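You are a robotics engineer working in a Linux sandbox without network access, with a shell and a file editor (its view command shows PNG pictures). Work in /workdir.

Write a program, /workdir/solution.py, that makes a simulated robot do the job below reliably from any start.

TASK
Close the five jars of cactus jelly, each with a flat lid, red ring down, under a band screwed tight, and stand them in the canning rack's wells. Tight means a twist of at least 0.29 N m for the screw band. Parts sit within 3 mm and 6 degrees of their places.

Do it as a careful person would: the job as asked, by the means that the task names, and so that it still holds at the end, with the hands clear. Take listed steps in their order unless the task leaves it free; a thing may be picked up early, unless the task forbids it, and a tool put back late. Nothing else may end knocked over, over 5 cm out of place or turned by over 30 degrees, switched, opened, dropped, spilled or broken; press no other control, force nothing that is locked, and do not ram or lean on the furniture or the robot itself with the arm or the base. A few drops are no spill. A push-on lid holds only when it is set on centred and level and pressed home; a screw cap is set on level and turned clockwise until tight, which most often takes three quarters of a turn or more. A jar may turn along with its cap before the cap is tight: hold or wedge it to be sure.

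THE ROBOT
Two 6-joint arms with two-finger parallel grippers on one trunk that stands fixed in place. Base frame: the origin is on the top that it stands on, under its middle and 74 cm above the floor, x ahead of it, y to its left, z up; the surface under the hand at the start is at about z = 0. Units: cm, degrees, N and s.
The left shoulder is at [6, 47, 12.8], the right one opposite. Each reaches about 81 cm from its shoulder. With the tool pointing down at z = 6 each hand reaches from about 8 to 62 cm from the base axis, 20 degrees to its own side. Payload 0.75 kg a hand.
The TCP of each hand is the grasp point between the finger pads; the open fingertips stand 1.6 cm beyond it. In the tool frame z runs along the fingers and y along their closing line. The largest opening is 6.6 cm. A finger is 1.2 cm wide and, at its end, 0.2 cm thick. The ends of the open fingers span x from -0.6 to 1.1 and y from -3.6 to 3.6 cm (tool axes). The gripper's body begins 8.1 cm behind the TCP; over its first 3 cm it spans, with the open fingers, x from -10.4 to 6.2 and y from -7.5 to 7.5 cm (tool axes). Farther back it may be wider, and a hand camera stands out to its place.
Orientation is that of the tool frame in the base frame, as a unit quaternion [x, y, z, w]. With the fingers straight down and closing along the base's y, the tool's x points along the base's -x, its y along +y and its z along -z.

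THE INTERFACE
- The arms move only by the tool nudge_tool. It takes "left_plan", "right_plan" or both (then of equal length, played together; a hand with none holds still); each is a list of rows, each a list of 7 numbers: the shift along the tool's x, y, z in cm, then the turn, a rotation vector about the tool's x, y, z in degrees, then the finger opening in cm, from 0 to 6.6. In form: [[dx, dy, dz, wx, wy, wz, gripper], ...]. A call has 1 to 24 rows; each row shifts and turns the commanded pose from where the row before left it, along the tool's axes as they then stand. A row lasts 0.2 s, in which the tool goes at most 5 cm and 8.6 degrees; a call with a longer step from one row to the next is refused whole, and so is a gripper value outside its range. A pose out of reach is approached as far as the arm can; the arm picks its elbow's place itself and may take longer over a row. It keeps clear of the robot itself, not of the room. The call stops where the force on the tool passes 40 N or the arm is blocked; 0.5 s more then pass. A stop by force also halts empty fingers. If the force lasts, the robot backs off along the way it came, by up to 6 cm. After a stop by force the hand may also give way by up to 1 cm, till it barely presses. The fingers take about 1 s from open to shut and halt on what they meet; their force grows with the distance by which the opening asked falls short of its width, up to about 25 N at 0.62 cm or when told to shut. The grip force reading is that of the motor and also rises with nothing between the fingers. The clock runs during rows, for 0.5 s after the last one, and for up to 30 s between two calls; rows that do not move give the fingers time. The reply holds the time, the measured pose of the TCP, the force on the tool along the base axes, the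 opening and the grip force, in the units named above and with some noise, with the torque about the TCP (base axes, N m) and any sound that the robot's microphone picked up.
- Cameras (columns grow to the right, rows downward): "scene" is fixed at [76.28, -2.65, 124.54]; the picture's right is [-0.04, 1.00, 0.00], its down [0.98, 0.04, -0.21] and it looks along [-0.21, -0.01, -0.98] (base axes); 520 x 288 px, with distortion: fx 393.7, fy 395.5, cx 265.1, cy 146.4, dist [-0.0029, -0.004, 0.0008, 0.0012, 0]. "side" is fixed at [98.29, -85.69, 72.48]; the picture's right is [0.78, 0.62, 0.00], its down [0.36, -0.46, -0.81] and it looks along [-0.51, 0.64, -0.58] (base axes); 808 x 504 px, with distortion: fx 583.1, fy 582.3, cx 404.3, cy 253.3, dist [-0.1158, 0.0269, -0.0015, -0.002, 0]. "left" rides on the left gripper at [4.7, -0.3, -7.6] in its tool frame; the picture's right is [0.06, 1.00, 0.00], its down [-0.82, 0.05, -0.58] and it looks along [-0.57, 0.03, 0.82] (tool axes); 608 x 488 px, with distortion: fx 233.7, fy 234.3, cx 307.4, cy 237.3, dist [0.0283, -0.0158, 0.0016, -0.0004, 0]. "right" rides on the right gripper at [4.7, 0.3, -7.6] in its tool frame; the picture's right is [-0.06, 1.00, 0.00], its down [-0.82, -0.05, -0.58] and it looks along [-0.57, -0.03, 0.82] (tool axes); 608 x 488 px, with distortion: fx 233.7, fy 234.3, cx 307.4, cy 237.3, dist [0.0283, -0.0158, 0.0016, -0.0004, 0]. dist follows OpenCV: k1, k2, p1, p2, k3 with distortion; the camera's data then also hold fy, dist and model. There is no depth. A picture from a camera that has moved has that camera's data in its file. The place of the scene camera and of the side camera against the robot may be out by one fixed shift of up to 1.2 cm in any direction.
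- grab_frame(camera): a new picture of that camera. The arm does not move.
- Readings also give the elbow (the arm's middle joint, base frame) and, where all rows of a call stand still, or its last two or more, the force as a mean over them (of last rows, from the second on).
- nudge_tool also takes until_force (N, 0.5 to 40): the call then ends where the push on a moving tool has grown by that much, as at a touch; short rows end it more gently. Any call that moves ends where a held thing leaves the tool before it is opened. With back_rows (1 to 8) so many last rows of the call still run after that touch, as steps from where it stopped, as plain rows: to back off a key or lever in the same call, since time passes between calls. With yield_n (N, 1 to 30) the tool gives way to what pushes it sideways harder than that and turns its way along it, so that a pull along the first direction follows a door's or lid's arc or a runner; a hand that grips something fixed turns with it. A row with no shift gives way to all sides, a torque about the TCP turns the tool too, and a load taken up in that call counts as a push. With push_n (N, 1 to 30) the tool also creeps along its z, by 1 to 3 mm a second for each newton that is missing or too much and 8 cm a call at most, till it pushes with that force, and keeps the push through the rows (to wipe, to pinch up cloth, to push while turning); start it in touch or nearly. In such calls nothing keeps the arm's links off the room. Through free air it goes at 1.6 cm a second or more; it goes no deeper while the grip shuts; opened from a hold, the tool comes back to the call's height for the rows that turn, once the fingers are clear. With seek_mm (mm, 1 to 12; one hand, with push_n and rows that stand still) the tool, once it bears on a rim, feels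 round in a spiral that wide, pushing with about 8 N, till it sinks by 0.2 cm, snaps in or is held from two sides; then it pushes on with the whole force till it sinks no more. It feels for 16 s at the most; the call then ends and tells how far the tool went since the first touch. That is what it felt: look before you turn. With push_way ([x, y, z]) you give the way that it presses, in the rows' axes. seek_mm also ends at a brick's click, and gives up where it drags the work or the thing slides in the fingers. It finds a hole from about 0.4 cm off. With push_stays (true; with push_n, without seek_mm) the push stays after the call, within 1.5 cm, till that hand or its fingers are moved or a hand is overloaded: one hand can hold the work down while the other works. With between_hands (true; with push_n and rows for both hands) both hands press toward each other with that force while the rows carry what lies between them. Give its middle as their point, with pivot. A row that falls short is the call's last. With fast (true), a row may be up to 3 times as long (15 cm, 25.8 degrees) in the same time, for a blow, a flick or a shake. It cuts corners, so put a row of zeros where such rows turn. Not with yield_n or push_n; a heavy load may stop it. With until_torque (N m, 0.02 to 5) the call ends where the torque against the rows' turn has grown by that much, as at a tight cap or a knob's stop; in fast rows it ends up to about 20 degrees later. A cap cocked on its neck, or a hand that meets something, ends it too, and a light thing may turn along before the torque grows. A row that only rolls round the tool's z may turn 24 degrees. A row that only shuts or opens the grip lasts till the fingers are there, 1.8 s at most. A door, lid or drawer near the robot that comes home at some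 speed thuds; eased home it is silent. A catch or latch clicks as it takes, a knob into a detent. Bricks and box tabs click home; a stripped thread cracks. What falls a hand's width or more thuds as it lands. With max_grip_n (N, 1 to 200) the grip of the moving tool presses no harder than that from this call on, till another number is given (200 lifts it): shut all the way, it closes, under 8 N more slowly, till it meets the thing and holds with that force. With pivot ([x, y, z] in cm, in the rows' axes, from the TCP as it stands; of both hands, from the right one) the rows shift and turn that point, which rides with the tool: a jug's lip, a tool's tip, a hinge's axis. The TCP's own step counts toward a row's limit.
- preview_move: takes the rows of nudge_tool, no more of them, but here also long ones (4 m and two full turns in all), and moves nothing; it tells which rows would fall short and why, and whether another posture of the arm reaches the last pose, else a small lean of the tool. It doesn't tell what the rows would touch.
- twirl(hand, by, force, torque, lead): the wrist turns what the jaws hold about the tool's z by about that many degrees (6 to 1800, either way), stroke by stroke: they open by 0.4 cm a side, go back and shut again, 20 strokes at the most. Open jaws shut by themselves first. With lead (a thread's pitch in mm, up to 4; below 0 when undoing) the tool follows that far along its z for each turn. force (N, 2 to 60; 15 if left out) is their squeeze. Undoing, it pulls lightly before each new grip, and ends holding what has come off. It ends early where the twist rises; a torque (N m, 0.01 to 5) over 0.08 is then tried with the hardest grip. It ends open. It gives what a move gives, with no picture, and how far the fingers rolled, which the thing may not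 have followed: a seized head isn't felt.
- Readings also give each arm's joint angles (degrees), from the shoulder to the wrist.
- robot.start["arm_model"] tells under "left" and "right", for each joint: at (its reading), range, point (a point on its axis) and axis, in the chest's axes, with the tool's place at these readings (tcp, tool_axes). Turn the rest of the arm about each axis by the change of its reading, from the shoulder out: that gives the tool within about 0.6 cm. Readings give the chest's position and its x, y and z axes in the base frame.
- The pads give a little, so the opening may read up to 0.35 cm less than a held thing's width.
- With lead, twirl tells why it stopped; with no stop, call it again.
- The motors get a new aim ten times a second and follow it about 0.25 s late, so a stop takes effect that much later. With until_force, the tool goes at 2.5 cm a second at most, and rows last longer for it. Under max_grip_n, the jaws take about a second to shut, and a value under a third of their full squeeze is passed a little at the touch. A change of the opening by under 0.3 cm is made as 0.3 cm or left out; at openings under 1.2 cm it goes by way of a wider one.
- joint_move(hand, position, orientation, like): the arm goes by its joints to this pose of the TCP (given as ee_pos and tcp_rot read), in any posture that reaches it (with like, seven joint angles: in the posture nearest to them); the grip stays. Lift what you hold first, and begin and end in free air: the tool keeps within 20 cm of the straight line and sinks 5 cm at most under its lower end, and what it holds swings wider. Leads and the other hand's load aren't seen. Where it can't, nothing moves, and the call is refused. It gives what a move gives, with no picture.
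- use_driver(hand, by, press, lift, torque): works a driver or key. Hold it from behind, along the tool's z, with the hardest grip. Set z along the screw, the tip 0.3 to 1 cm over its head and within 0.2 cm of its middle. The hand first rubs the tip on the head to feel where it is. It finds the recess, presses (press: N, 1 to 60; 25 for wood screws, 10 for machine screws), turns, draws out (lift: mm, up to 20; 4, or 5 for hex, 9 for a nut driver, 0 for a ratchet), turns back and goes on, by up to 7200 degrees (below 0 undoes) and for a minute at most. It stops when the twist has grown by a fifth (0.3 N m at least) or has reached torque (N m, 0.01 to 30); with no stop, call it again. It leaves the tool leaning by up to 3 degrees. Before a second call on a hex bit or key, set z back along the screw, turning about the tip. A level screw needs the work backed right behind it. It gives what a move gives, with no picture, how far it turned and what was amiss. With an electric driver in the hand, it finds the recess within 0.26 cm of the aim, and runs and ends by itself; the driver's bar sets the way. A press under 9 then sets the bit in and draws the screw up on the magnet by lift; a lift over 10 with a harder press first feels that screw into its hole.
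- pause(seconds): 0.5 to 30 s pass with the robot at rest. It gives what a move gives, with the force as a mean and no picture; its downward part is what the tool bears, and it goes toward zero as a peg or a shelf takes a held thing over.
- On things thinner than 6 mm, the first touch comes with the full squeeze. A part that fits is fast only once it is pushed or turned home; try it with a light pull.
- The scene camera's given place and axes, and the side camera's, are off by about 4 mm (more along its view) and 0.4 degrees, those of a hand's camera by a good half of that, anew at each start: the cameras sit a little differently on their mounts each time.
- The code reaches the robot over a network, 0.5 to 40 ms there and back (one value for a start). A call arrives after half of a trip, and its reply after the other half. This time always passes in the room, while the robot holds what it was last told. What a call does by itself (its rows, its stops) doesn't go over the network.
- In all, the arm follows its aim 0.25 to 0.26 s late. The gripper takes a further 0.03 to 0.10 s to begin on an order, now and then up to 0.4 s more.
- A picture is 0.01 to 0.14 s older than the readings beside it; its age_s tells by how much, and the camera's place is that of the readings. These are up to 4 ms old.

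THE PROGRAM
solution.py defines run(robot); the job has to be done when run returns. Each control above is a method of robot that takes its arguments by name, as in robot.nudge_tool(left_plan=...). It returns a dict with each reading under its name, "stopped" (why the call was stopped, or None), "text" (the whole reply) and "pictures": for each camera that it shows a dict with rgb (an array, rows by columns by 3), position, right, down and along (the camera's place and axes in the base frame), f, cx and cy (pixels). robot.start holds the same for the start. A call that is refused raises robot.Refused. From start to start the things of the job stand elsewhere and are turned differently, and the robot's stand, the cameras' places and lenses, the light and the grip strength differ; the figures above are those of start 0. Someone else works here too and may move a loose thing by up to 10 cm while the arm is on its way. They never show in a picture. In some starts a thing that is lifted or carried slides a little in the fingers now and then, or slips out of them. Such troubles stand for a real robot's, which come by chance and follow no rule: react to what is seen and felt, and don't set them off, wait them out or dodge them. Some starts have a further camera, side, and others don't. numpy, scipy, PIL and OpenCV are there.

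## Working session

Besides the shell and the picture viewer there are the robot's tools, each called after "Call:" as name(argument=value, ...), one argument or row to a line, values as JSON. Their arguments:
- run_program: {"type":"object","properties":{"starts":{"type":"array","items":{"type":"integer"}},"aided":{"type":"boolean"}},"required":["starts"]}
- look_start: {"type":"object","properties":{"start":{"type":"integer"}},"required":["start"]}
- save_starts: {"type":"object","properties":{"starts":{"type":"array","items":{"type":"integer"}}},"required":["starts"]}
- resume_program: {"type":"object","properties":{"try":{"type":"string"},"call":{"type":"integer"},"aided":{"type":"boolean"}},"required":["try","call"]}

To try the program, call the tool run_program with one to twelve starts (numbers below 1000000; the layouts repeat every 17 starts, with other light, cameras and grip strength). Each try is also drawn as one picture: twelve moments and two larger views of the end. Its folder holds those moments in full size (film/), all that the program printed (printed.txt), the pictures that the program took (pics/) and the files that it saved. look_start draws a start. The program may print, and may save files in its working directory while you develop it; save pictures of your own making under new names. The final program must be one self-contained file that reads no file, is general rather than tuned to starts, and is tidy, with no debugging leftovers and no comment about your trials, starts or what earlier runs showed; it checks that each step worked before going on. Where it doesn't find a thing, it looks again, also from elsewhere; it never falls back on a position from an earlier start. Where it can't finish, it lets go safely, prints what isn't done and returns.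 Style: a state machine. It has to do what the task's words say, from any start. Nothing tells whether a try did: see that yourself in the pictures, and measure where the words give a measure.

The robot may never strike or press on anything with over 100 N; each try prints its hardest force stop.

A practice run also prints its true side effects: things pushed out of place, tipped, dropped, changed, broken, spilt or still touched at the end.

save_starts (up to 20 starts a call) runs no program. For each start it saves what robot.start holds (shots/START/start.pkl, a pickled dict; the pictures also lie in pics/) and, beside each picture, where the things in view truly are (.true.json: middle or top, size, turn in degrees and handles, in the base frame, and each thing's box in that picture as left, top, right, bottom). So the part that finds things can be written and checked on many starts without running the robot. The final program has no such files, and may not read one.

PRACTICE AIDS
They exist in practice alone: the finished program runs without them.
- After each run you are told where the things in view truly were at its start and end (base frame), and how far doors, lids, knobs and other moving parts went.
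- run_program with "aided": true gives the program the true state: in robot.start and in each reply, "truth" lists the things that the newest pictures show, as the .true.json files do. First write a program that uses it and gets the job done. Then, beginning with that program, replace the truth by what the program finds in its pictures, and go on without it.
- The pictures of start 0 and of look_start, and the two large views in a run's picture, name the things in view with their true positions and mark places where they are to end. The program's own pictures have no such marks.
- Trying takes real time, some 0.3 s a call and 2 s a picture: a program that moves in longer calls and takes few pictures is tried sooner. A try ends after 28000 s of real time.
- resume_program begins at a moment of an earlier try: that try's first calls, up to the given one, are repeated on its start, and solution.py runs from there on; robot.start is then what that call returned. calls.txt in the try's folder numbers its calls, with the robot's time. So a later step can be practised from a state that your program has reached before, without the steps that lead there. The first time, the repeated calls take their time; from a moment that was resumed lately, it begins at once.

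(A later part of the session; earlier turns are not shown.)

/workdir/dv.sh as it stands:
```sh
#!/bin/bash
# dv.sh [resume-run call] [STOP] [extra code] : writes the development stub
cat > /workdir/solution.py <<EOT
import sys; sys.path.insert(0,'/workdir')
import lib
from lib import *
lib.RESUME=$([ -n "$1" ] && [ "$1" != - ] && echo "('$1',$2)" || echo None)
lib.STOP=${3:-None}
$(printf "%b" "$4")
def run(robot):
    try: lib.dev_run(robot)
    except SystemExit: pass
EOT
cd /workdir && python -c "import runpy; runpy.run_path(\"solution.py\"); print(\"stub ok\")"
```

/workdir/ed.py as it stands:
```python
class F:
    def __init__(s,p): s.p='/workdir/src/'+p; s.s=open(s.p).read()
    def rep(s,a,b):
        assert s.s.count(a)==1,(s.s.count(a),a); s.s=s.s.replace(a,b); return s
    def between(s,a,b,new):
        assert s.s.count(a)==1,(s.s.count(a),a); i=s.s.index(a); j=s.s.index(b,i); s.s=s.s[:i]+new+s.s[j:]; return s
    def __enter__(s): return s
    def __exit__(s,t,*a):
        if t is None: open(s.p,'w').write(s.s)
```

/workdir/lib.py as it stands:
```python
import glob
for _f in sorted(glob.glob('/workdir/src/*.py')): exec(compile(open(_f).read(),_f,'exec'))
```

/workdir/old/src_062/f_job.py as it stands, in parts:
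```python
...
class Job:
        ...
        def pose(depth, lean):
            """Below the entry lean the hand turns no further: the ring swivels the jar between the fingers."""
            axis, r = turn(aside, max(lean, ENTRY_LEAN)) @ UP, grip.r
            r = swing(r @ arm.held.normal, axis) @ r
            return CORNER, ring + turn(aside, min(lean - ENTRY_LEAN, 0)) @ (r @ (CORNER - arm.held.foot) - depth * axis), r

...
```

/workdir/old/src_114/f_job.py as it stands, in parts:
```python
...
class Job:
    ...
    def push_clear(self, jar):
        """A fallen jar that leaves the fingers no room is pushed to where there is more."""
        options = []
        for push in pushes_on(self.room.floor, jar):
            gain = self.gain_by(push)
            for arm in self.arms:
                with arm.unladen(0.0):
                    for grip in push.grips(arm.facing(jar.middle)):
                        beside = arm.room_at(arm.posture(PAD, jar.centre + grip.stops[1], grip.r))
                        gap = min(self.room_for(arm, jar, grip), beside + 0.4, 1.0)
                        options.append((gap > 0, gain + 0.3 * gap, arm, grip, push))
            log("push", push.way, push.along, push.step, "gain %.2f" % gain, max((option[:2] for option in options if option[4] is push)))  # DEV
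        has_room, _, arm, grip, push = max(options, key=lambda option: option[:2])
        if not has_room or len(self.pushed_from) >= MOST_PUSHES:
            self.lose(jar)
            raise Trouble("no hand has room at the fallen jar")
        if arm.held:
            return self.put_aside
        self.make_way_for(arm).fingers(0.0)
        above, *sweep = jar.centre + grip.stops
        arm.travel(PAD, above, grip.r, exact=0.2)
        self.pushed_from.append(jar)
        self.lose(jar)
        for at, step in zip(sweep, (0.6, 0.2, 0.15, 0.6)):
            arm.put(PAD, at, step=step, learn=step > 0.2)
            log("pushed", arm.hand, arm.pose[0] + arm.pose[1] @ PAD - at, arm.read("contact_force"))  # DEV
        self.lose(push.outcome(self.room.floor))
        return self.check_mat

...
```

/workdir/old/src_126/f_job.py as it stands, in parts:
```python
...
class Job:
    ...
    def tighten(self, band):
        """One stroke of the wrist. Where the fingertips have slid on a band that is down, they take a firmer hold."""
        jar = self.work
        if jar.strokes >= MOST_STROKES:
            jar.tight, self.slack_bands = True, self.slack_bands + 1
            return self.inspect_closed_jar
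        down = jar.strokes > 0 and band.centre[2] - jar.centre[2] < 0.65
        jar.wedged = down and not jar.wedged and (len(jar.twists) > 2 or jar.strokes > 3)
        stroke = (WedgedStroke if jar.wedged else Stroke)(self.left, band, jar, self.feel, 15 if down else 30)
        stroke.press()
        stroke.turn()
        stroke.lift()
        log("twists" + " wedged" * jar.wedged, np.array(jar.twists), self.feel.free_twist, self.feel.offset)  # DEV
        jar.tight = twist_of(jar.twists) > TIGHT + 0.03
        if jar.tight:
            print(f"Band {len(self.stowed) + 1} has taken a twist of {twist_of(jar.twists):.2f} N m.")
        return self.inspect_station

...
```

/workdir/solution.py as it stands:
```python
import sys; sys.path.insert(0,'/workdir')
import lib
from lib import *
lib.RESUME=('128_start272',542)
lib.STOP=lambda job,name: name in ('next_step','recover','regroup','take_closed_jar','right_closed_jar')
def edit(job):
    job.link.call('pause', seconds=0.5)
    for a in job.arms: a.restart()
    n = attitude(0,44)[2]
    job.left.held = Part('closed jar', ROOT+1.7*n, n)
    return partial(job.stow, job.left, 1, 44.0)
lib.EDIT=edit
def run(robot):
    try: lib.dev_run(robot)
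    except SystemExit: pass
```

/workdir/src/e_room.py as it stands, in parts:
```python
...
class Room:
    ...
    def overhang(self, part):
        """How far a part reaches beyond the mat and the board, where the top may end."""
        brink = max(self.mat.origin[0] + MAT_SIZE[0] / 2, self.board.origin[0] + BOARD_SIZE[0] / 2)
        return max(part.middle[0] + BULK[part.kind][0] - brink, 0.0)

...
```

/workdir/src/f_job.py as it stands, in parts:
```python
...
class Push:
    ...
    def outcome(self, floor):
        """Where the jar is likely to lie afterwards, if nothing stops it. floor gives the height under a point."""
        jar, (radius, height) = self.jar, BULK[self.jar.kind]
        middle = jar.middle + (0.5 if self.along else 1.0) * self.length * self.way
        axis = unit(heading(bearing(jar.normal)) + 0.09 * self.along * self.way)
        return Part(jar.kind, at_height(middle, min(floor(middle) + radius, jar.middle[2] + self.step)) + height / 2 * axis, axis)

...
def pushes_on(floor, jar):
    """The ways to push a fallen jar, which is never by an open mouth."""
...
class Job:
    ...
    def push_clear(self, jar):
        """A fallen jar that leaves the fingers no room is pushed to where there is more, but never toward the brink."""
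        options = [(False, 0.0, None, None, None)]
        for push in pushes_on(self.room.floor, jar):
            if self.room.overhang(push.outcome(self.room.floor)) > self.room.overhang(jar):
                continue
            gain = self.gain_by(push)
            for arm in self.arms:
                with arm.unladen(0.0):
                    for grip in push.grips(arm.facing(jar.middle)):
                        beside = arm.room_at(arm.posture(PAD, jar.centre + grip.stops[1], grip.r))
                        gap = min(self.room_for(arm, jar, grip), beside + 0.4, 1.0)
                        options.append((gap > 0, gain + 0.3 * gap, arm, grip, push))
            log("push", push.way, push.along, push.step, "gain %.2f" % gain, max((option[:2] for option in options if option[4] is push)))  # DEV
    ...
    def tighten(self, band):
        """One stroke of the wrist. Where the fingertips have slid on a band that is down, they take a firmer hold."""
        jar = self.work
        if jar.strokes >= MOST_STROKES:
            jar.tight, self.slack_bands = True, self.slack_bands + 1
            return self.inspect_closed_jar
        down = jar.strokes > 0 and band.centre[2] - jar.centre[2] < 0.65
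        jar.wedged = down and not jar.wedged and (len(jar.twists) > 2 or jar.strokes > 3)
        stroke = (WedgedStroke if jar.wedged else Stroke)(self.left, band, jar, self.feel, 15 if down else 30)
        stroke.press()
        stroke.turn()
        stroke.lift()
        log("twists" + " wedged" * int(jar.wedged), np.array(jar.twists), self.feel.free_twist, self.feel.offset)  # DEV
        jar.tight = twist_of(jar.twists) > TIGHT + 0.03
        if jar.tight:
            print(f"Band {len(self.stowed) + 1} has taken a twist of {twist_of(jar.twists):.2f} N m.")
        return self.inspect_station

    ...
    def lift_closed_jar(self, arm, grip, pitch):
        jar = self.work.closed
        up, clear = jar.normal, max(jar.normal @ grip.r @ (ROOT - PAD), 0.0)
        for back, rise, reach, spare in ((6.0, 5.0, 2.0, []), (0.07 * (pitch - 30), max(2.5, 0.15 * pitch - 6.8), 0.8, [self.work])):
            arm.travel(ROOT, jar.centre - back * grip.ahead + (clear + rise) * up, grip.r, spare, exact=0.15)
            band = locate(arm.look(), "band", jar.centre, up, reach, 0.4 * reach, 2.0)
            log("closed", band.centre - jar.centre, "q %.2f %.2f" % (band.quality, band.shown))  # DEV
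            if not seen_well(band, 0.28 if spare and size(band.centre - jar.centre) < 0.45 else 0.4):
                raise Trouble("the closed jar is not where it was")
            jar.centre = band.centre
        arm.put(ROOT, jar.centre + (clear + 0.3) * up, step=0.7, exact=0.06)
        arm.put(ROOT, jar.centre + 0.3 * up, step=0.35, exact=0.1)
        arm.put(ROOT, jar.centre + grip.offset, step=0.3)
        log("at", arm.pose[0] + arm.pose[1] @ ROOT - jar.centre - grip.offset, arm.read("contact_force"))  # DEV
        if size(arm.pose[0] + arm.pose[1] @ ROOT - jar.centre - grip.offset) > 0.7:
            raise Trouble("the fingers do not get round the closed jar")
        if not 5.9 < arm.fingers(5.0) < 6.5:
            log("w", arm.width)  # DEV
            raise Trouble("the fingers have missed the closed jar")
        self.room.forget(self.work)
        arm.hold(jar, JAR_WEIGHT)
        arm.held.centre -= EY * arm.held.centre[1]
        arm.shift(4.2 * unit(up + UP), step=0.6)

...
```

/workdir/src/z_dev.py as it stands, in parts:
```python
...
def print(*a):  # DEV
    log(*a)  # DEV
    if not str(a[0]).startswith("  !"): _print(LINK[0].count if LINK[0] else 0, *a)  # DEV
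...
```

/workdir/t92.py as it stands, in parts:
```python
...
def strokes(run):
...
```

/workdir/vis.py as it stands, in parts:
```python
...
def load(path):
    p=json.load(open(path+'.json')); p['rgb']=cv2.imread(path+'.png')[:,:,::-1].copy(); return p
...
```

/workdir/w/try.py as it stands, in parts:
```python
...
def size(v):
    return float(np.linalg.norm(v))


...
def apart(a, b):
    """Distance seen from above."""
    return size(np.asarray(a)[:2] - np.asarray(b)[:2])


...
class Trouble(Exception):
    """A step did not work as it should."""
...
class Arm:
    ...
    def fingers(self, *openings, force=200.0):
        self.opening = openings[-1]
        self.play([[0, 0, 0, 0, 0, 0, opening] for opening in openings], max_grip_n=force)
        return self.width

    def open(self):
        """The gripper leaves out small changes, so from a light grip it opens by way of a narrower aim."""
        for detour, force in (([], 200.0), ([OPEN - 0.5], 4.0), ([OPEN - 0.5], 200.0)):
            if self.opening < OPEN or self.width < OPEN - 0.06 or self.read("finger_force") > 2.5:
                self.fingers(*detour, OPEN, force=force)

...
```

Call:
resume_program(
  try="126_start272",
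  call=544,
  aided=true,
)

```text
start 272: the program ran to its end; ended at 851 s after 6 calls; force stops 0; side effects: none; picture: runs/132_start272/film.png
truly, at the start (base frame, cm): canning rack middle [45.5, -4.0, 1.9], turned 92.0 degrees; jelly jar middle [60.8, -47.2, 5.8], turned -63.0 degrees; flat lid middle [59.2, 17.0, 2.4], turned 89.0 degrees; jelly jar middle [55.9, -27.6, 5.8], turned 163.0 degrees; flat lid middle [59.3, 27.4, 2.4], turned 89.0 degrees; jelly jar middle [45.8, -31.3, 5.8], turned 0.0 degrees; flat lid middle [59.4, 37.8, 2.4], turned 89.0 degrees; jelly jar middle [32.1, -56.2, 3.4], turned 2.0 degrees; flat lid middle [59.5, 48.2, 2.4], turned 89.0 degrees; jelly jar middle [35.0, -34.8, 5.8], turned -8.0 degrees; flat lid middle [48.2, 22.3, 2.4], turned 89.0 degrees; screw band middle [37.2, 17.2, 1.8], turned 89.0 degrees; screw band middle [35.6, 28.2, 1.8], turned -80.0 degrees; screw band middle [37.4, 38.0, 1.8], turned 89.0 degrees; screw band middle [32.9, 51.1, 1.5], turned 91.0 degrees; screw band middle [48.5, 44.2, 1.8], turned 45.0 degrees
truly, at the end (base frame, cm): canning rack middle [45.5, -4.1, 1.9], turned 92.0 degrees; jelly jar middle [60.8, -47.2, 5.8], turned -63.0 degrees; flat lid middle [46.1, 1.3, 8.9], turned 21.0 degrees; jelly jar middle [55.9, -27.6, 5.8], turned 163.0 degrees; flat lid middle [59.3, 27.4, 2.4], turned 89.0 degrees; jelly jar middle [50.3, 1.1, 6.5], turned 17.0 degrees; flat lid middle [59.4, 37.8, 2.4], turned 89.0 degrees; jelly jar middle [32.1, -56.2, 3.4], turned 2.0 degrees; flat lid middle [59.5, 48.2, 2.4], turned 89.0 degrees; jelly jar middle [52.5, -8.6, 5.6], turned -2.0 degrees; flat lid middle [52.4, -8.7, 10.4], turned 8.0 degrees; screw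 band middle [46.5, 1.3, 8.7], turned -83.0 degrees; screw band middle [52.5, -8.6, 10.0], turned 108.0 degrees; screw band middle [37.4, 38.0, 1.8], turned 89.0 degrees; screw band middle [32.9, 51.1, 1.5], turned 91.0 degrees; screw band middle [48.5, 44.2, 1.8], turned 45.0 degrees
548 Trouble: stopped in row 1 (left hand): the held thing left the tool
```

```bash
cd /workdir && cp w/clean_126.py solution.py; cut -c1-330 runs/132_start272/log.txt; tail -9 runs/132_start272/calls.txt; ls runs/132_start272/pics runs/132_start272/film | tail -22; diff src/f_job.py old/src_126/f_job.py | grep -v DEV | head -70
```

```text
543 == stow t 839 real 888
543   ! little room left 1.16
543 route 4.0 False 4 1.00
548   ! stop 548 ['left_ee_pos: [55.58, -0.55, 13.75]', 'left_contact_force: [7.5, -7.4, 1.6]', 'left_gripper_width: 4.98', 'left_elbow: [23.11, 27.79, 29.41]', "left joints allow a turn about the tool's z of: [200.0, -140.0]", 'stopped in row 1 (left hand): the held thing left the tool; the commanded pose is now the measured on
548 Trouble: stopped in row 1 (left hand): the held thing left the tool
548 == regroup t 850 real 909
542 834.7 s nudge_tool
543 836.8 s nudge_tool
544 837.8 s nudge_tool
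545 838.8 s pause
546 841.2 s nudge_tool
547 844.8 s nudge_tool
548 848.3 s nudge_tool
549 849.0 s nudge_tool
550 850.5 s nudge_tool
runs/132_start272/film:
00_0s.png
01_43s.png
02_74s.png
03_122s.png
04_152s.png
05_217s.png
06_269s.png
07_375s.png
08_464s.png
09_646s.png
10_755s.png
11_851s.png
348,360d347
<     def measure_slide(self, arm, shot):
<         """A closed jar hangs too near the camera to be measured, till it has slid far down the fingers and shows its top."""
<         shot, jar = shot.shrunk(4), arm.carried
<         tops = [Part("band", jar.centre - down * jar.normal, jar.normal) for down in (2.1, 2.8, 3.5, 4.2)]
<         for reach in (0.8, 0.5):
<             tops = [locate(shot, "band", top.centre, top.normal, reach, reach, 8.0) for top in tops]
<         tops = [top for top in tops if (jar.centre - top.centre) @ jar.normal > 2.2 and min(top.quality, top.shown) > 0.6 and top.lean < 15]
<         if tops:
<             top = max(tops, key=lambda top: top.quality)
<             arm.hold(Part(jar.kind, top.centre, top.normal), arm.load)
<         return bool(tops)
< 
588,589c575
<         if (self.measure_slide if kind == "closed jar" else self.measure_hold)(arm, arm.look()):
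---
>         if kind != "closed jar" and self.measure_hold(arm, arm.look()):
1082c1068
---
1113d1098
1130,1131d1114
<         if size(arm.pose[0] + arm.pose[1] @ ROOT - jar.centre - grip.offset) > 0.7:
<             raise Trouble("the fingers do not get round the closed jar")
1165c1148
<         ring = wells_of(self.room.rack)[well]
---
>         ring, foot = wells_of(self.room.rack)[well], arm.held.foot
1168c1151
<         arm.travel(arm.held.foot, ring + 3.2 * UP, levelled(grip.r, arm.held), exact=0.25)
---
>         arm.travel(foot, ring + 3.2 * UP, levelled(grip.r, arm.held), exact=0.25)
1171,1172c1154,1155
<             arm.put(arm.held.foot, ring + beside + 0.8 * UP, step=0.5, exact=0.07)
<             arm.put(arm.held.foot, ring + beside - 1.5 * UP, step=0.3, learn=False)
---
>             arm.put(foot, ring + beside + 0.8 * UP, step=0.5, exact=0.07)
>             arm.put(foot, ring + beside - 1.5 * UP, step=0.3, learn=False)
1175,1176d1157
<             if arm.carried.foot[2] > ring[2] - 0.7:
<                 self.measure_slide(arm, arm.look())
1182c1163
<             arm.put(arm.held.foot, ring + beside + 0.8 * UP, step=0.5, learn=False)
---
>             arm.put(foot, ring + beside + 0.8 * UP, step=0.5, learn=False)
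1186c1167
<         arm.put(arm.held.foot, spot - 0.2 * UP, step=0.3, learn=False)
---
>         arm.put(foot, spot - 0.2 * UP, step=0.3, learn=False)ls: cannot access 'runs/132_start272/pics': No such file or directory
```

View /workdir/runs/132_start272/film.png

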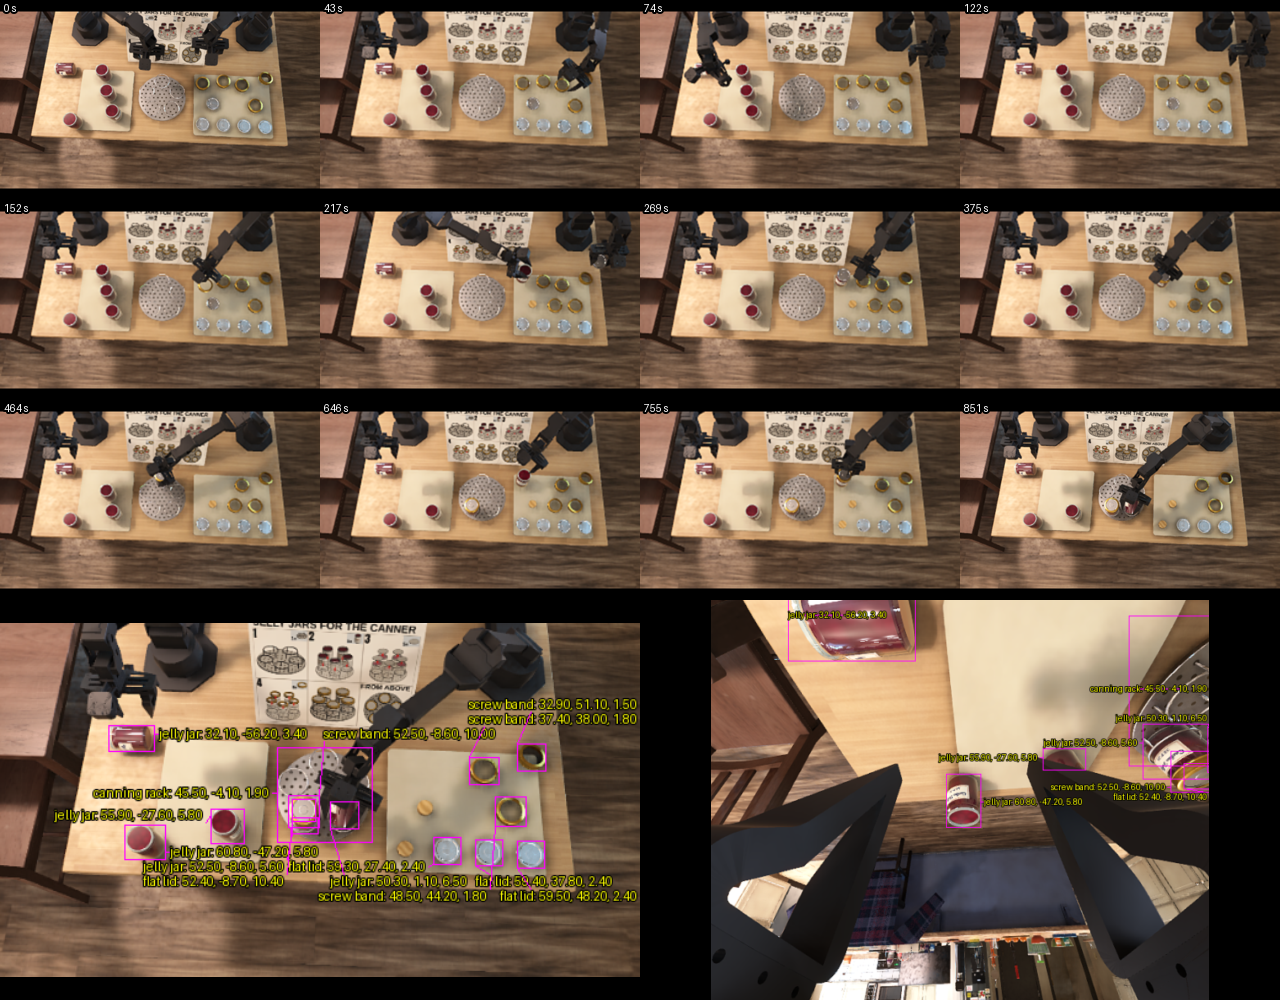

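```bash
cd /workdir && cp old/src_126/*.py src/ && python - <<'E'
from ed import F
with F('f_job.py') as f:
    f.rep('"twists" + " wedged" * jar.wedged','"twists" + " wedged" * int(jar.wedged)')
    f.rep('''        if not 5.9 < arm.fingers(5.0) < 6.5:
''','''        if size(arm.pose[0] + arm.pose[1] @ ROOT - jar.centre - grip.offset) > 0.7:
            raise Trouble("the fingers do not get round the closed jar")
        if not 5.9 < arm.fingers(5.0) < 6.5:
''')
E
diff -r src old/src_126
python - <<'E'
import glob,re,numpy as np
allF=[]
for f in sorted(glob.glob('/workdir/runs/*/log.txt')):
    n=int(f.split('/')[-2][:3])
    if n<93: continue
    Fs=[];strokes=[];k=0;stops=0;prev='';state=''
    for l in open(f):
        m=re.match(r'\d+ == (\w+)',l)
        if m:
            state=m.group(1)
            if state=='tighten': k+=1
            if state=='inspect_closed_jar' and k: strokes.append(k); k=0
        m=re.match(r'\d+\s+roll\s+-?\d+\s+(\d+) e \[.*?\] F \[(.*?)\]',l)
        if m and int(m.group(1))>=25: Fs.append((int(m.group(1)),np.linalg.norm(np.array(m.group(2).split(),float))))
        if 'Trouble' in l and 'force' in l and state=='tighten': stops+=1
    if Fs:
        a=np.array(Fs); allF+=list(a[a[:,0]==28,1])
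        print(f.split('/')[-2],set(a[:,0].astype(int).tolist()),'n',len(a),'mean %.1f max %.1f'%(a[:,1].mean(),a[:,1].max()),'strokes',strokes,'stops',stops)
print(np.percentile(allF,[1,50,90,99,99.9]))
E
```

```text
diff -r src/f_job.py old/src_126/f_job.py
1068c1068
<         log("twists" + " wedged" * int(jar.wedged), np.array(jar.twists), self.feel.free_twist, self.feel.offset)  # DEV
---
>         log("twists" + " wedged" * jar.wedged, np.array(jar.twists), self.feel.free_twist, self.feel.offset)  # DEV
1115,1116d1114
<         if size(arm.pose[0] + arm.pose[1] @ ROOT - jar.centre - grip.offset) > 0.7:
<             raise Trouble("the fingers do not get round the closed jar")
093_start205 {28} n 16 mean 29.0 max 30.8 strokes [2, 2, 2, 2, 2] stops 0
093_start207 {28} n 31 mean 31.0 max 34.3 strokes [5, 2, 3, 2, 3] stops 2
093_start208 {28} n 15 mean 31.0 max 32.5 strokes [2, 2, 2, 2, 2] stops 0
093_start210 {28} n 46 mean 30.7 max 34.5 strokes [9, 3] stops 0
093_start211 {28} n 15 mean 31.1 max 34.8 strokes [2, 2, 2, 2, 2] stops 0
093_start212 {28} n 3 mean 31.9 max 32.8 strokes [2] stops 0
093_start213 {28} n 15 mean 30.6 max 33.3 strokes [2, 2, 2, 2, 2] stops 0
093_start214 {28} n 135 mean 28.7 max 33.6 strokes [5, 5, 9, 5, 5] stops 2
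093_start217 {28} n 15 mean 31.2 max 35.1 strokes [2, 2, 2, 2, 2] stops 0
093_start218 {28} n 50 mean 30.7 max 35.8 strokes [8, 6] stops 1
093_start220 {28} n 12 mean 30.6 max 34.8 strokes [2, 2, 2, 2] stops 0
094_start182 {28} n 75 mean 29.9 max 35.7 strokes [3] stops 0
094_start184 {28} n 7 mean 30.6 max 34.7 strokes [2, 2] stops 0
094_start210 {28} n 80 mean 29.9 max 36.1 strokes [5] stops 0
094_start214 {28} n 54 mean 31.4 max 36.4 strokes [2] stops 0
094_start218 {28} n 8 mean 30.6 max 33.7 strokes [2, 2] stops 0
095_start221 {28} n 15 mean 30.5 max 33.2 strokes [2, 2, 2, 2, 2] stops 0
095_start222 {28} n 17 mean 29.9 max 32.4 strokes [2, 2, 2, 2, 2] stops 0
095_start223 {28} n 16 mean 31.6 max 38.2 strokes [2, 2, 2, 2, 2] stops 0
095_start225 {28} n 8 mean 30.9 max 33.5 strokes [2, 2] stops 0
095_start226 {28} n 9 mean 30.1 max 32.6 strokes [2, 2, 2] stops 0
095_start227 {28} n 17 mean 30.6 max 33.1 strokes [2, 2, 2, 2, 2] stops 0
095_start228 {28} n 16 mean 32.5 max 35.2 strokes [2, 2, 2, 2, 2] stops 0
095_start230 {28} n 88 mean 31.0 max 35.2 strokes [4, 3, 5, 4, 3] stops 0
095_start231 {28} n 14 mean 30.7 max 34.8 strokes [2, 2, 2, 2] stops 0
095_start232 {28} n 20 mean 30.7 max 34.8 strokes [2, 2, 3, 2, 2] stops 0
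095_start235 {28} n 15 mean 31.3 max 37.3 strokes [2, 2, 2, 2, 2] stops 0
106_start231 {28} n 3 mean 30.5 max 31.3 strokes [2] stops 0
109_start238 {28} n 15 mean 32.7 max 35.0 strokes [2, 2, 2, 2, 2] stops 0
109_start239 {28} n 15 mean 30.5 max 32.2 strokes [2, 4, 2, 2, 2] stops 1
109_start240 {28} n 3 mean 28.9 max 30.4 strokes [2] stops 0
109_start241 {28} n 21 mean 29.1 max 34.6 strokes [3, 3, 3, 2, 3] stops 0
109_start242 {28} n 20 mean 31.4 max 35.3 strokes [2, 2, 2, 3, 4] stops 0
109_start243 {28} n 18 mean 30.0 max 32.8 strokes [3, 2, 2, 2, 2] stops 0
109_start244 {28} n 17 mean 30.8 max 34.4 strokes [2, 2, 2, 2, 2] stops 0
109_start245 {28} n 15 mean 32.2 max 37.2 strokes [2, 2, 2, 2, 2] stops 0
109_start246 {28} n 15 mean 30.3 max 32.6 strokes [2, 2, 2, 2, 2] stops 0
109_start247 {28} n 17 mean 31.0 max 33.6 strokes [2, 2, 2, 2, 2] stops 0
109_start249 {28} n 110 mean 30.5 max 40.1 strokes [7, 5, 4, 3, 2] stops 1
109_start253 {28} n 47 mean 31.5 max 35.4 strokes [5, 3] stops 0
128_start272 {28} n 20 mean 31.2 max 34.5 strokes [3, 3, 2, 2] stops 0
128_start276 {28} n 124 mean 29.7 max 34.9 strokes [6, 4, 8, 13] stops 0
[25.41837127 30.2833287  33.19206212 35.80901372 38.64043663]
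```

```bash
cd /workdir && python - <<'E'
import glob,re,numpy as np
for f in sorted(glob.glob('/workdir/runs/*/log.txt')):
    best=[];cur=[];after=[]
    for l in open(f):
        m=re.match(r'\d+ push .* gain (-?[\d.]+) \((?:np\.)?(True|False)',l)
        if m and m.group(2)=='True': cur.append(float(m.group(1)))
        m=re.match(r'\d+ == (\w+)',l)
        if m:
            if cur: best.append('%.1f'%max(cur)); cur=[]
            if best and m.group(1) in('take_by_body','raise_by_neck','bring_jar','finish') and best[-1]!='bring_jar': best.append(m.group(1))
    if best: print(f.split('/')[-2],' '.join(best))
E
grep -n "def lead" -A16 src/c_arm.py; grep -n "def send" -A26 src/c_arm.py; sed -n 198,214p src/c_arm.py | grep -v DEV
```

```text
097_start226 0.3 0.3 0.6 raise_by_neck bring_jar
099_start226 0.3 0.4 0.3 0.5 0.3 finish
100_start226 0.8 raise_by_neck bring_jar
102_start231 1.4 take_by_body bring_jar
103_start231 1.4 take_by_body
104_start231 1.4 take_by_body take_by_body take_by_body bring_jar
105_start231 1.4 take_by_body
106_start231 1.4 bring_jar
107_start231 1.4 take_by_body
108_start231 -1.3 1.0 take_by_body bring_jar
109_start240 -1.2 1.3 take_by_body bring_jar
109_start253 -1.4 -1.5 -1.5 -1.4 -2.1 -2.1 -1.8 -1.7 -1.7 -1.7 -1.7 -1.6 -1.9 -1.8 -1.9 -1.7 -1.7 -1.6 finish
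110_start253 0.7 take_by_body bring_jar
111_start253 0.7 -3.0 0.7 0.7 0.7 0.2 -1.0 -0.9 -1.5 0.1 take_by_body bring_jar
113_start253 0.8 take_by_body bring_jar
125_start260 -2.9 -2.9 -2.9
130_start272 -4.5 -4.3 -5.1 finish
221:    def lead(self, q, way, push=0.0):
222-        """How far the joints' command has to be ahead for them to move this way and push down with this force."""
223-        p, r, points, axes = self.model.chain(q)
224-        levers = [self.model.jacobian(at, points, axes)[2] / RADIAN / 100 for at in (p, points[2], points[4], p - 10 * r[:, 2])]
225-        torque = levers[0] * (self.load - push)
226-        burden = np.eye(6)[1] * (sum(levers[1:]) + 0.12 * torque)
227-        sag = 1.25 * burden + 0.9 * np.eye(6)[1] + SOFTNESS * torque * [1, 0.35, 1, 1, 1, 1]
228-        return self.bias + sag + way * (BACKLASH + 0.5 * np.abs(burden))
229-
230-    def track(self, path, learn=True):
231-        """Follows joint angles; each joint is led by its backlash, in the way that it is moving."""
232-        path = np.vstack([self.q, path])
233-        ways = np.clip(np.diff(path, axis=0) * (len(path) - 1) / 0.06, -1, 1)
234-        commands = [q + self.lead(q, way) for q, way in zip(path, np.vstack([ways[0], ways]))]
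235-        self.send(commands[int(len(ways) == 1):])
236-        if learn:
237-            miss = path[-1] - self.q
210:    def send(self, commands):
211-        """Commands one set of joint angles after the other."""
212-        rows = []
213-        for command in commands:
214-            (p0, r0), (p, r) = self.command, self.model.chain(command)[:2]
215-            spin = to_vector(r0.T @ r)
216-            n = int(max(1, np.ceil(size(p - p0) / 4.9), np.ceil(size(spin) / 8.5)))
217-            rows += [[*((r0 @ to_matrix(spin * i / n)).T @ (p - p0) / n), *(spin / n), self.opening] for i in range(n)]
218-            self.command = p, r
219-        self.play(rows)
220-
221-    def lead(self, q, way, push=0.0):
222-        """How far the joints' command has to be ahead for them to move this way and push down with this force."""
223-        p, r, points, axes = self.model.chain(q)
224-        levers = [self.model.jacobian(at, points, axes)[2] / RADIAN / 100 for at in (p, points[2], points[4], p - 10 * r[:, 2])]
225-        torque = levers[0] * (self.load - push)
226-        burden = np.eye(6)[1] * (sum(levers[1:]) + 0.12 * torque)
227-        sag = 1.25 * burden + 0.9 * np.eye(6)[1] + SOFTNESS * torque * [1, 0.35, 1, 1, 1, 1]
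228-        return self.bias + sag + way * (BACKLASH + 0.5 * np.abs(burden))
229-
230-    def track(self, path, learn=True):
231-        """Follows joint angles; each joint is led by its backlash, in the way that it is moving."""
232-        path = np.vstack([self.q, path])
233-        ways = np.clip(np.diff(path, axis=0) * (len(path) - 1) / 0.06, -1, 1)
234-        commands = [q + self.lead(q, way) for q, way in zip(path, np.vstack([ways[0], ways]))]
235-        self.send(commands[int(len(ways) == 1):])
236-        if learn:
    def play(self, rows, **options):
        for first in range(0, len(rows), 24):
            plan = [[float(v) for v in row] for row in rows[first:first + 24]]
            reply = self.link.call("nudge_tool", **{self.hand + "_plan": plan}, **options)
            self.astray = self.astray or any("out of reach" in name for name in reply)
            if reply["stopped"]:
                self.slipped = self.slipped or "left the tool" in reply["stopped"]
                self.restart()
                raise Trouble(reply["stopped"].split(";")[0])

    def send(self, commands):
        """Commands one set of joint angles after the other."""
        rows = []
        for command in commands:
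            (p0, r0), (p, r) = self.command, self.model.chain(command)[:2]
```

```bash
cd /workdir && python - <<'E'
from ed import F
with F('f_job.py') as f:
    f.rep('''        """A fallen jar that leaves the fingers no room is pushed to where there is more, but never toward the brink."""
''','''        """A fallen jar that leaves the fingers no room is pushed to where there is more.

        It is never pushed toward the brink, nor among the rack's rings, where it would drag the rack along."""
''')
    f.rep('''            if self.room.overhang(push.outcome(self.room.floor)) > self.room.overhang(jar):
''','''            after = push.outcome(self.room.floor)
            if self.room.overhang(after) > self.room.overhang(jar) or apart(after.middle, self.room.rack.origin) < RACK_RADIUS:
''')
E
diff -r src old/src_126 | grep -v DEV; ./dv.sh 130_start272 596
```

```text
diff -r src/f_job.py old/src_126/f_job.py
701,703c701
<         """A fallen jar that leaves the fingers no room is pushed to where there is more.
< 
<         It is never pushed toward the brink, nor among the rack's rings, where it would drag the rack along."""
---
>         """A fallen jar that leaves the fingers no room is pushed to where there is more, but never toward the brink."""
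706,707c704
<             after = push.outcome(self.room.floor)
<             if self.room.overhang(after) > self.room.overhang(jar) or apart(after.middle, self.room.rack.origin) < RACK_RADIUS:
---
>             if self.room.overhang(push.outcome(self.room.floor)) > self.room.overhang(jar):
1071c1068
---
1118,1119d1114
<         if size(arm.pose[0] + arm.pose[1] @ ROOT - jar.centre - grip.offset) > 0.7:
<             raise Trouble("the fingers do not get round the closed jar")
stub ok
```

```bash
cd /workdir && cat > w/pg.py <<'E'
from ld import *
import re
for f in sorted(glob.glob('runs/*/log.txt')):
    run=f.split('/')[1]; by={}
    for l in open(f):
        m=re.match(r'(\d+) push \[(.*?)\] (-?[\d.]+) (?:(-?[\d.]+) )?gain (-?[\d.]+) \((?:np\.)?True_?, (?:np.float64\()?(-?[\d.]+)',l)
        if m: by.setdefault(int(m.group(1)),[]).append((float(m.group(6)),np.array(m.group(2).split(),float),float(m.group(3)),float(m.group(4) or 0)))
    out=[]
    for c,opts in by.items():
        try:
            job,state=pickle.load(open('runs/%s/state_%d.pkl'%(run,c),'rb')); jar=state.args[0]
            g,way,along,step=max(opts,key=lambda o:o[0])
            p=[p for p in pushes_on(job.room.floor,jar) if p.way@way>0.95 and p.along==along and bool(p.step)==bool(step)][0]
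            out.append('%.1f>%.1f'%(apart(jar.middle,job.room.rack.origin),apart(p.outcome(job.room.floor).middle,job.room.rack.origin)))
        except Exception as e: out.append('?')
    if out: print(run,' '.join(out))
E
PYTHONPATH=/workdir:$PYTHONPATH timeout 400 python w/pg.py
```

```text
100_start226 17.7>17.8
102_start231 16.4>21.3
103_start231 16.4>21.3
104_start231 16.4>21.3
105_start231 16.4>21.3
106_start231 16.4>21.3
107_start231 16.4>21.3
108_start231 16.4>21.3 18.1>17.4
109_start240 19.5>24.8 24.2>29.6
109_start253 16.8>19.2 19.1>18.4 18.9>19.0 18.7>19.5 17.6>17.5 17.7>17.1 17.5>17.3 17.3>17.6 17.3>17.6 17.3>17.6 ? ? ? ? ? ? ? ?
110_start253 18.9>19.9
111_start253 18.9>19.9 17.5>17.2 17.3>19.1 17.6>20.1 17.6>20.5 17.6>20.9 17.5>21.0 17.7>21.4 17.4>21.3 19.6>23.1
113_start253 18.9>21.3
125_start260 ? ? ?
130_start272 8.1>9.4 8.6>9.3 9.6>8.5
```

Call:
resume_program(
  try="130_start272",
  call=605,
  aided=true,
)

```text
start 272: the program ran to its end; ended at 1391 s after 202 calls; force stops 0; side effects: none; picture: runs/133_start272/film.png
truly, at the start (base frame, cm): canning rack middle [45.5, -4.0, 1.9], turned 92.0 degrees; jelly jar middle [60.8, -47.2, 5.8], turned -63.0 degrees; flat lid middle [59.2, 17.0, 2.4], turned 89.0 degrees; jelly jar middle [55.9, -27.6, 5.8], turned 163.0 degrees; flat lid middle [59.3, 27.4, 2.4], turned 89.0 degrees; jelly jar middle [45.8, -31.3, 5.8], turned 0.0 degrees; flat lid middle [59.4, 37.8, 2.4], turned 89.0 degrees; jelly jar middle [32.1, -56.2, 3.4], turned 2.0 degrees; flat lid middle [59.5, 48.2, 2.4], turned 89.0 degrees; jelly jar middle [35.0, -34.8, 5.8], turned -8.0 degrees; flat lid middle [48.2, 22.3, 2.4], turned 89.0 degrees; screw band middle [37.2, 17.2, 1.8],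 turned 89.0 degrees; screw band middle [35.6, 28.2, 1.8], turned -80.0 degrees; screw band middle [37.4, 38.0, 1.8], turned 89.0 degrees; screw band middle [32.9, 51.1, 1.5], turned 91.0 degrees; screw band middle [48.5, 44.2, 1.8], turned 45.0 degrees
truly, at the end (base frame, cm): canning rack middle [45.5, -4.0, 1.9], turned 92.0 degrees; jelly jar middle [60.8, -47.2, 5.8], turned -63.0 degrees; flat lid middle [47.5, 5.1, 8.3], turned 50.0 degrees; jelly jar middle [55.9, -27.6, 5.8], turned 163.0 degrees; flat lid middle [59.3, 27.4, 2.4], turned 89.0 degrees; jelly jar middle [50.9, 2.1, 6.6], turned 50.0 degrees; flat lid middle [59.4, 37.8, 2.4], turned 89.0 degrees; jelly jar middle [32.1, -56.2, 3.4], turned 2.0 degrees; flat lid middle [59.5, 48.2, 2.4], turned 89.0 degrees; jelly jar middle [52.5, -8.6, 5.6], turned -2.0 degrees; flat lid middle [52.4, -8.6, 10.4], turned 8.0 degrees; screw band middle [47.8, 4.9, 8.1], turned -8.0 degrees; screw band middle [52.5, -8.6, 10.0], turned 108.0 degrees; screw band middle [37.4, 38.0, 1.8], turned 89.0 degrees; screw band middle [32.9, 51.1, 1.5], turned 91.0 degrees; screw band middle [48.5, 44.2, 1.8], turned 45.0 degrees
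599 Trouble: no hand has room at the fallen jar
634 Trouble: no hand has room at the fallen jar
667 Trouble: no hand has room at the fallen jar
700 Trouble: no hand has room at the fallen jar
731 Trouble: no hand has room at the fallen jar
764 Trouble: no hand has room at the fallen jar
797 Trouble: no hand has room at the fallen jar
798 Not done: 4 of the jars do not stand closed in the rack.
```

```bash
cd /workdir && python build.py && cp solution.py w/clean_134.py && mkdir -p old/src_134 && cp src/*.py old/src_134/ && diff solution.py w/clean_126.py; python -m pyflakes solution.py 2>&1 | head; grep -n "DEV\|open(\|pickle\|truth\|log(" solution.py | grep -v "\.open()\|def open" | head; python -c "import runpy; d=runpy.run_path('solution.py'); print('ok', 'run' in d)"; ls -d runs/*_start2[7-9]? shots/2[7-9]? 2>/dev/null | sed 's/.*start//' | sort -u | tr '\n' ' '
```

```text
2585 lines; longest 145
1967,1969c1967
<         """A fallen jar that leaves the fingers no room is pushed to where there is more.
< 
<         It is never pushed toward the brink, nor among the rack's rings, where it would drag the rack along."""
---
>         """A fallen jar that leaves the fingers no room is pushed to where there is more, but never toward the brink."""
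1972,1973c1970
<             after = push.outcome(self.room.floor)
<             if self.room.overhang(after) > self.room.overhang(jar) or apart(after.middle, self.room.rack.origin) < RACK_RADIUS:
---
>             if self.room.overhang(push.outcome(self.room.floor)) > self.room.overhang(jar):
2353,2354d2349
<         if size(arm.pose[0] + arm.pose[1] @ ROOT - jar.centre - grip.offset) > 0.7:
<             raise Trouble("the fingers do not get round the closed jar")
python3.13: No module named pyflakes
208:                layer = np.dstack([90 * np.log((r + g + b) / 3 + 50), 260 * (r - b) / (r + b + 60)])
287:    light = cv2.GaussianBlur(np.log(shot.image.mean(2) + 30), (0, 0), 0.7)
493:    for layer in (90 * np.log((r + g + b) / 3 + 50), 260 * (r - b) / (r + b + 60), 150 * (r - g) / (r + g + 30)):
ok True
270 271 272 273 274 275 276 277 
```

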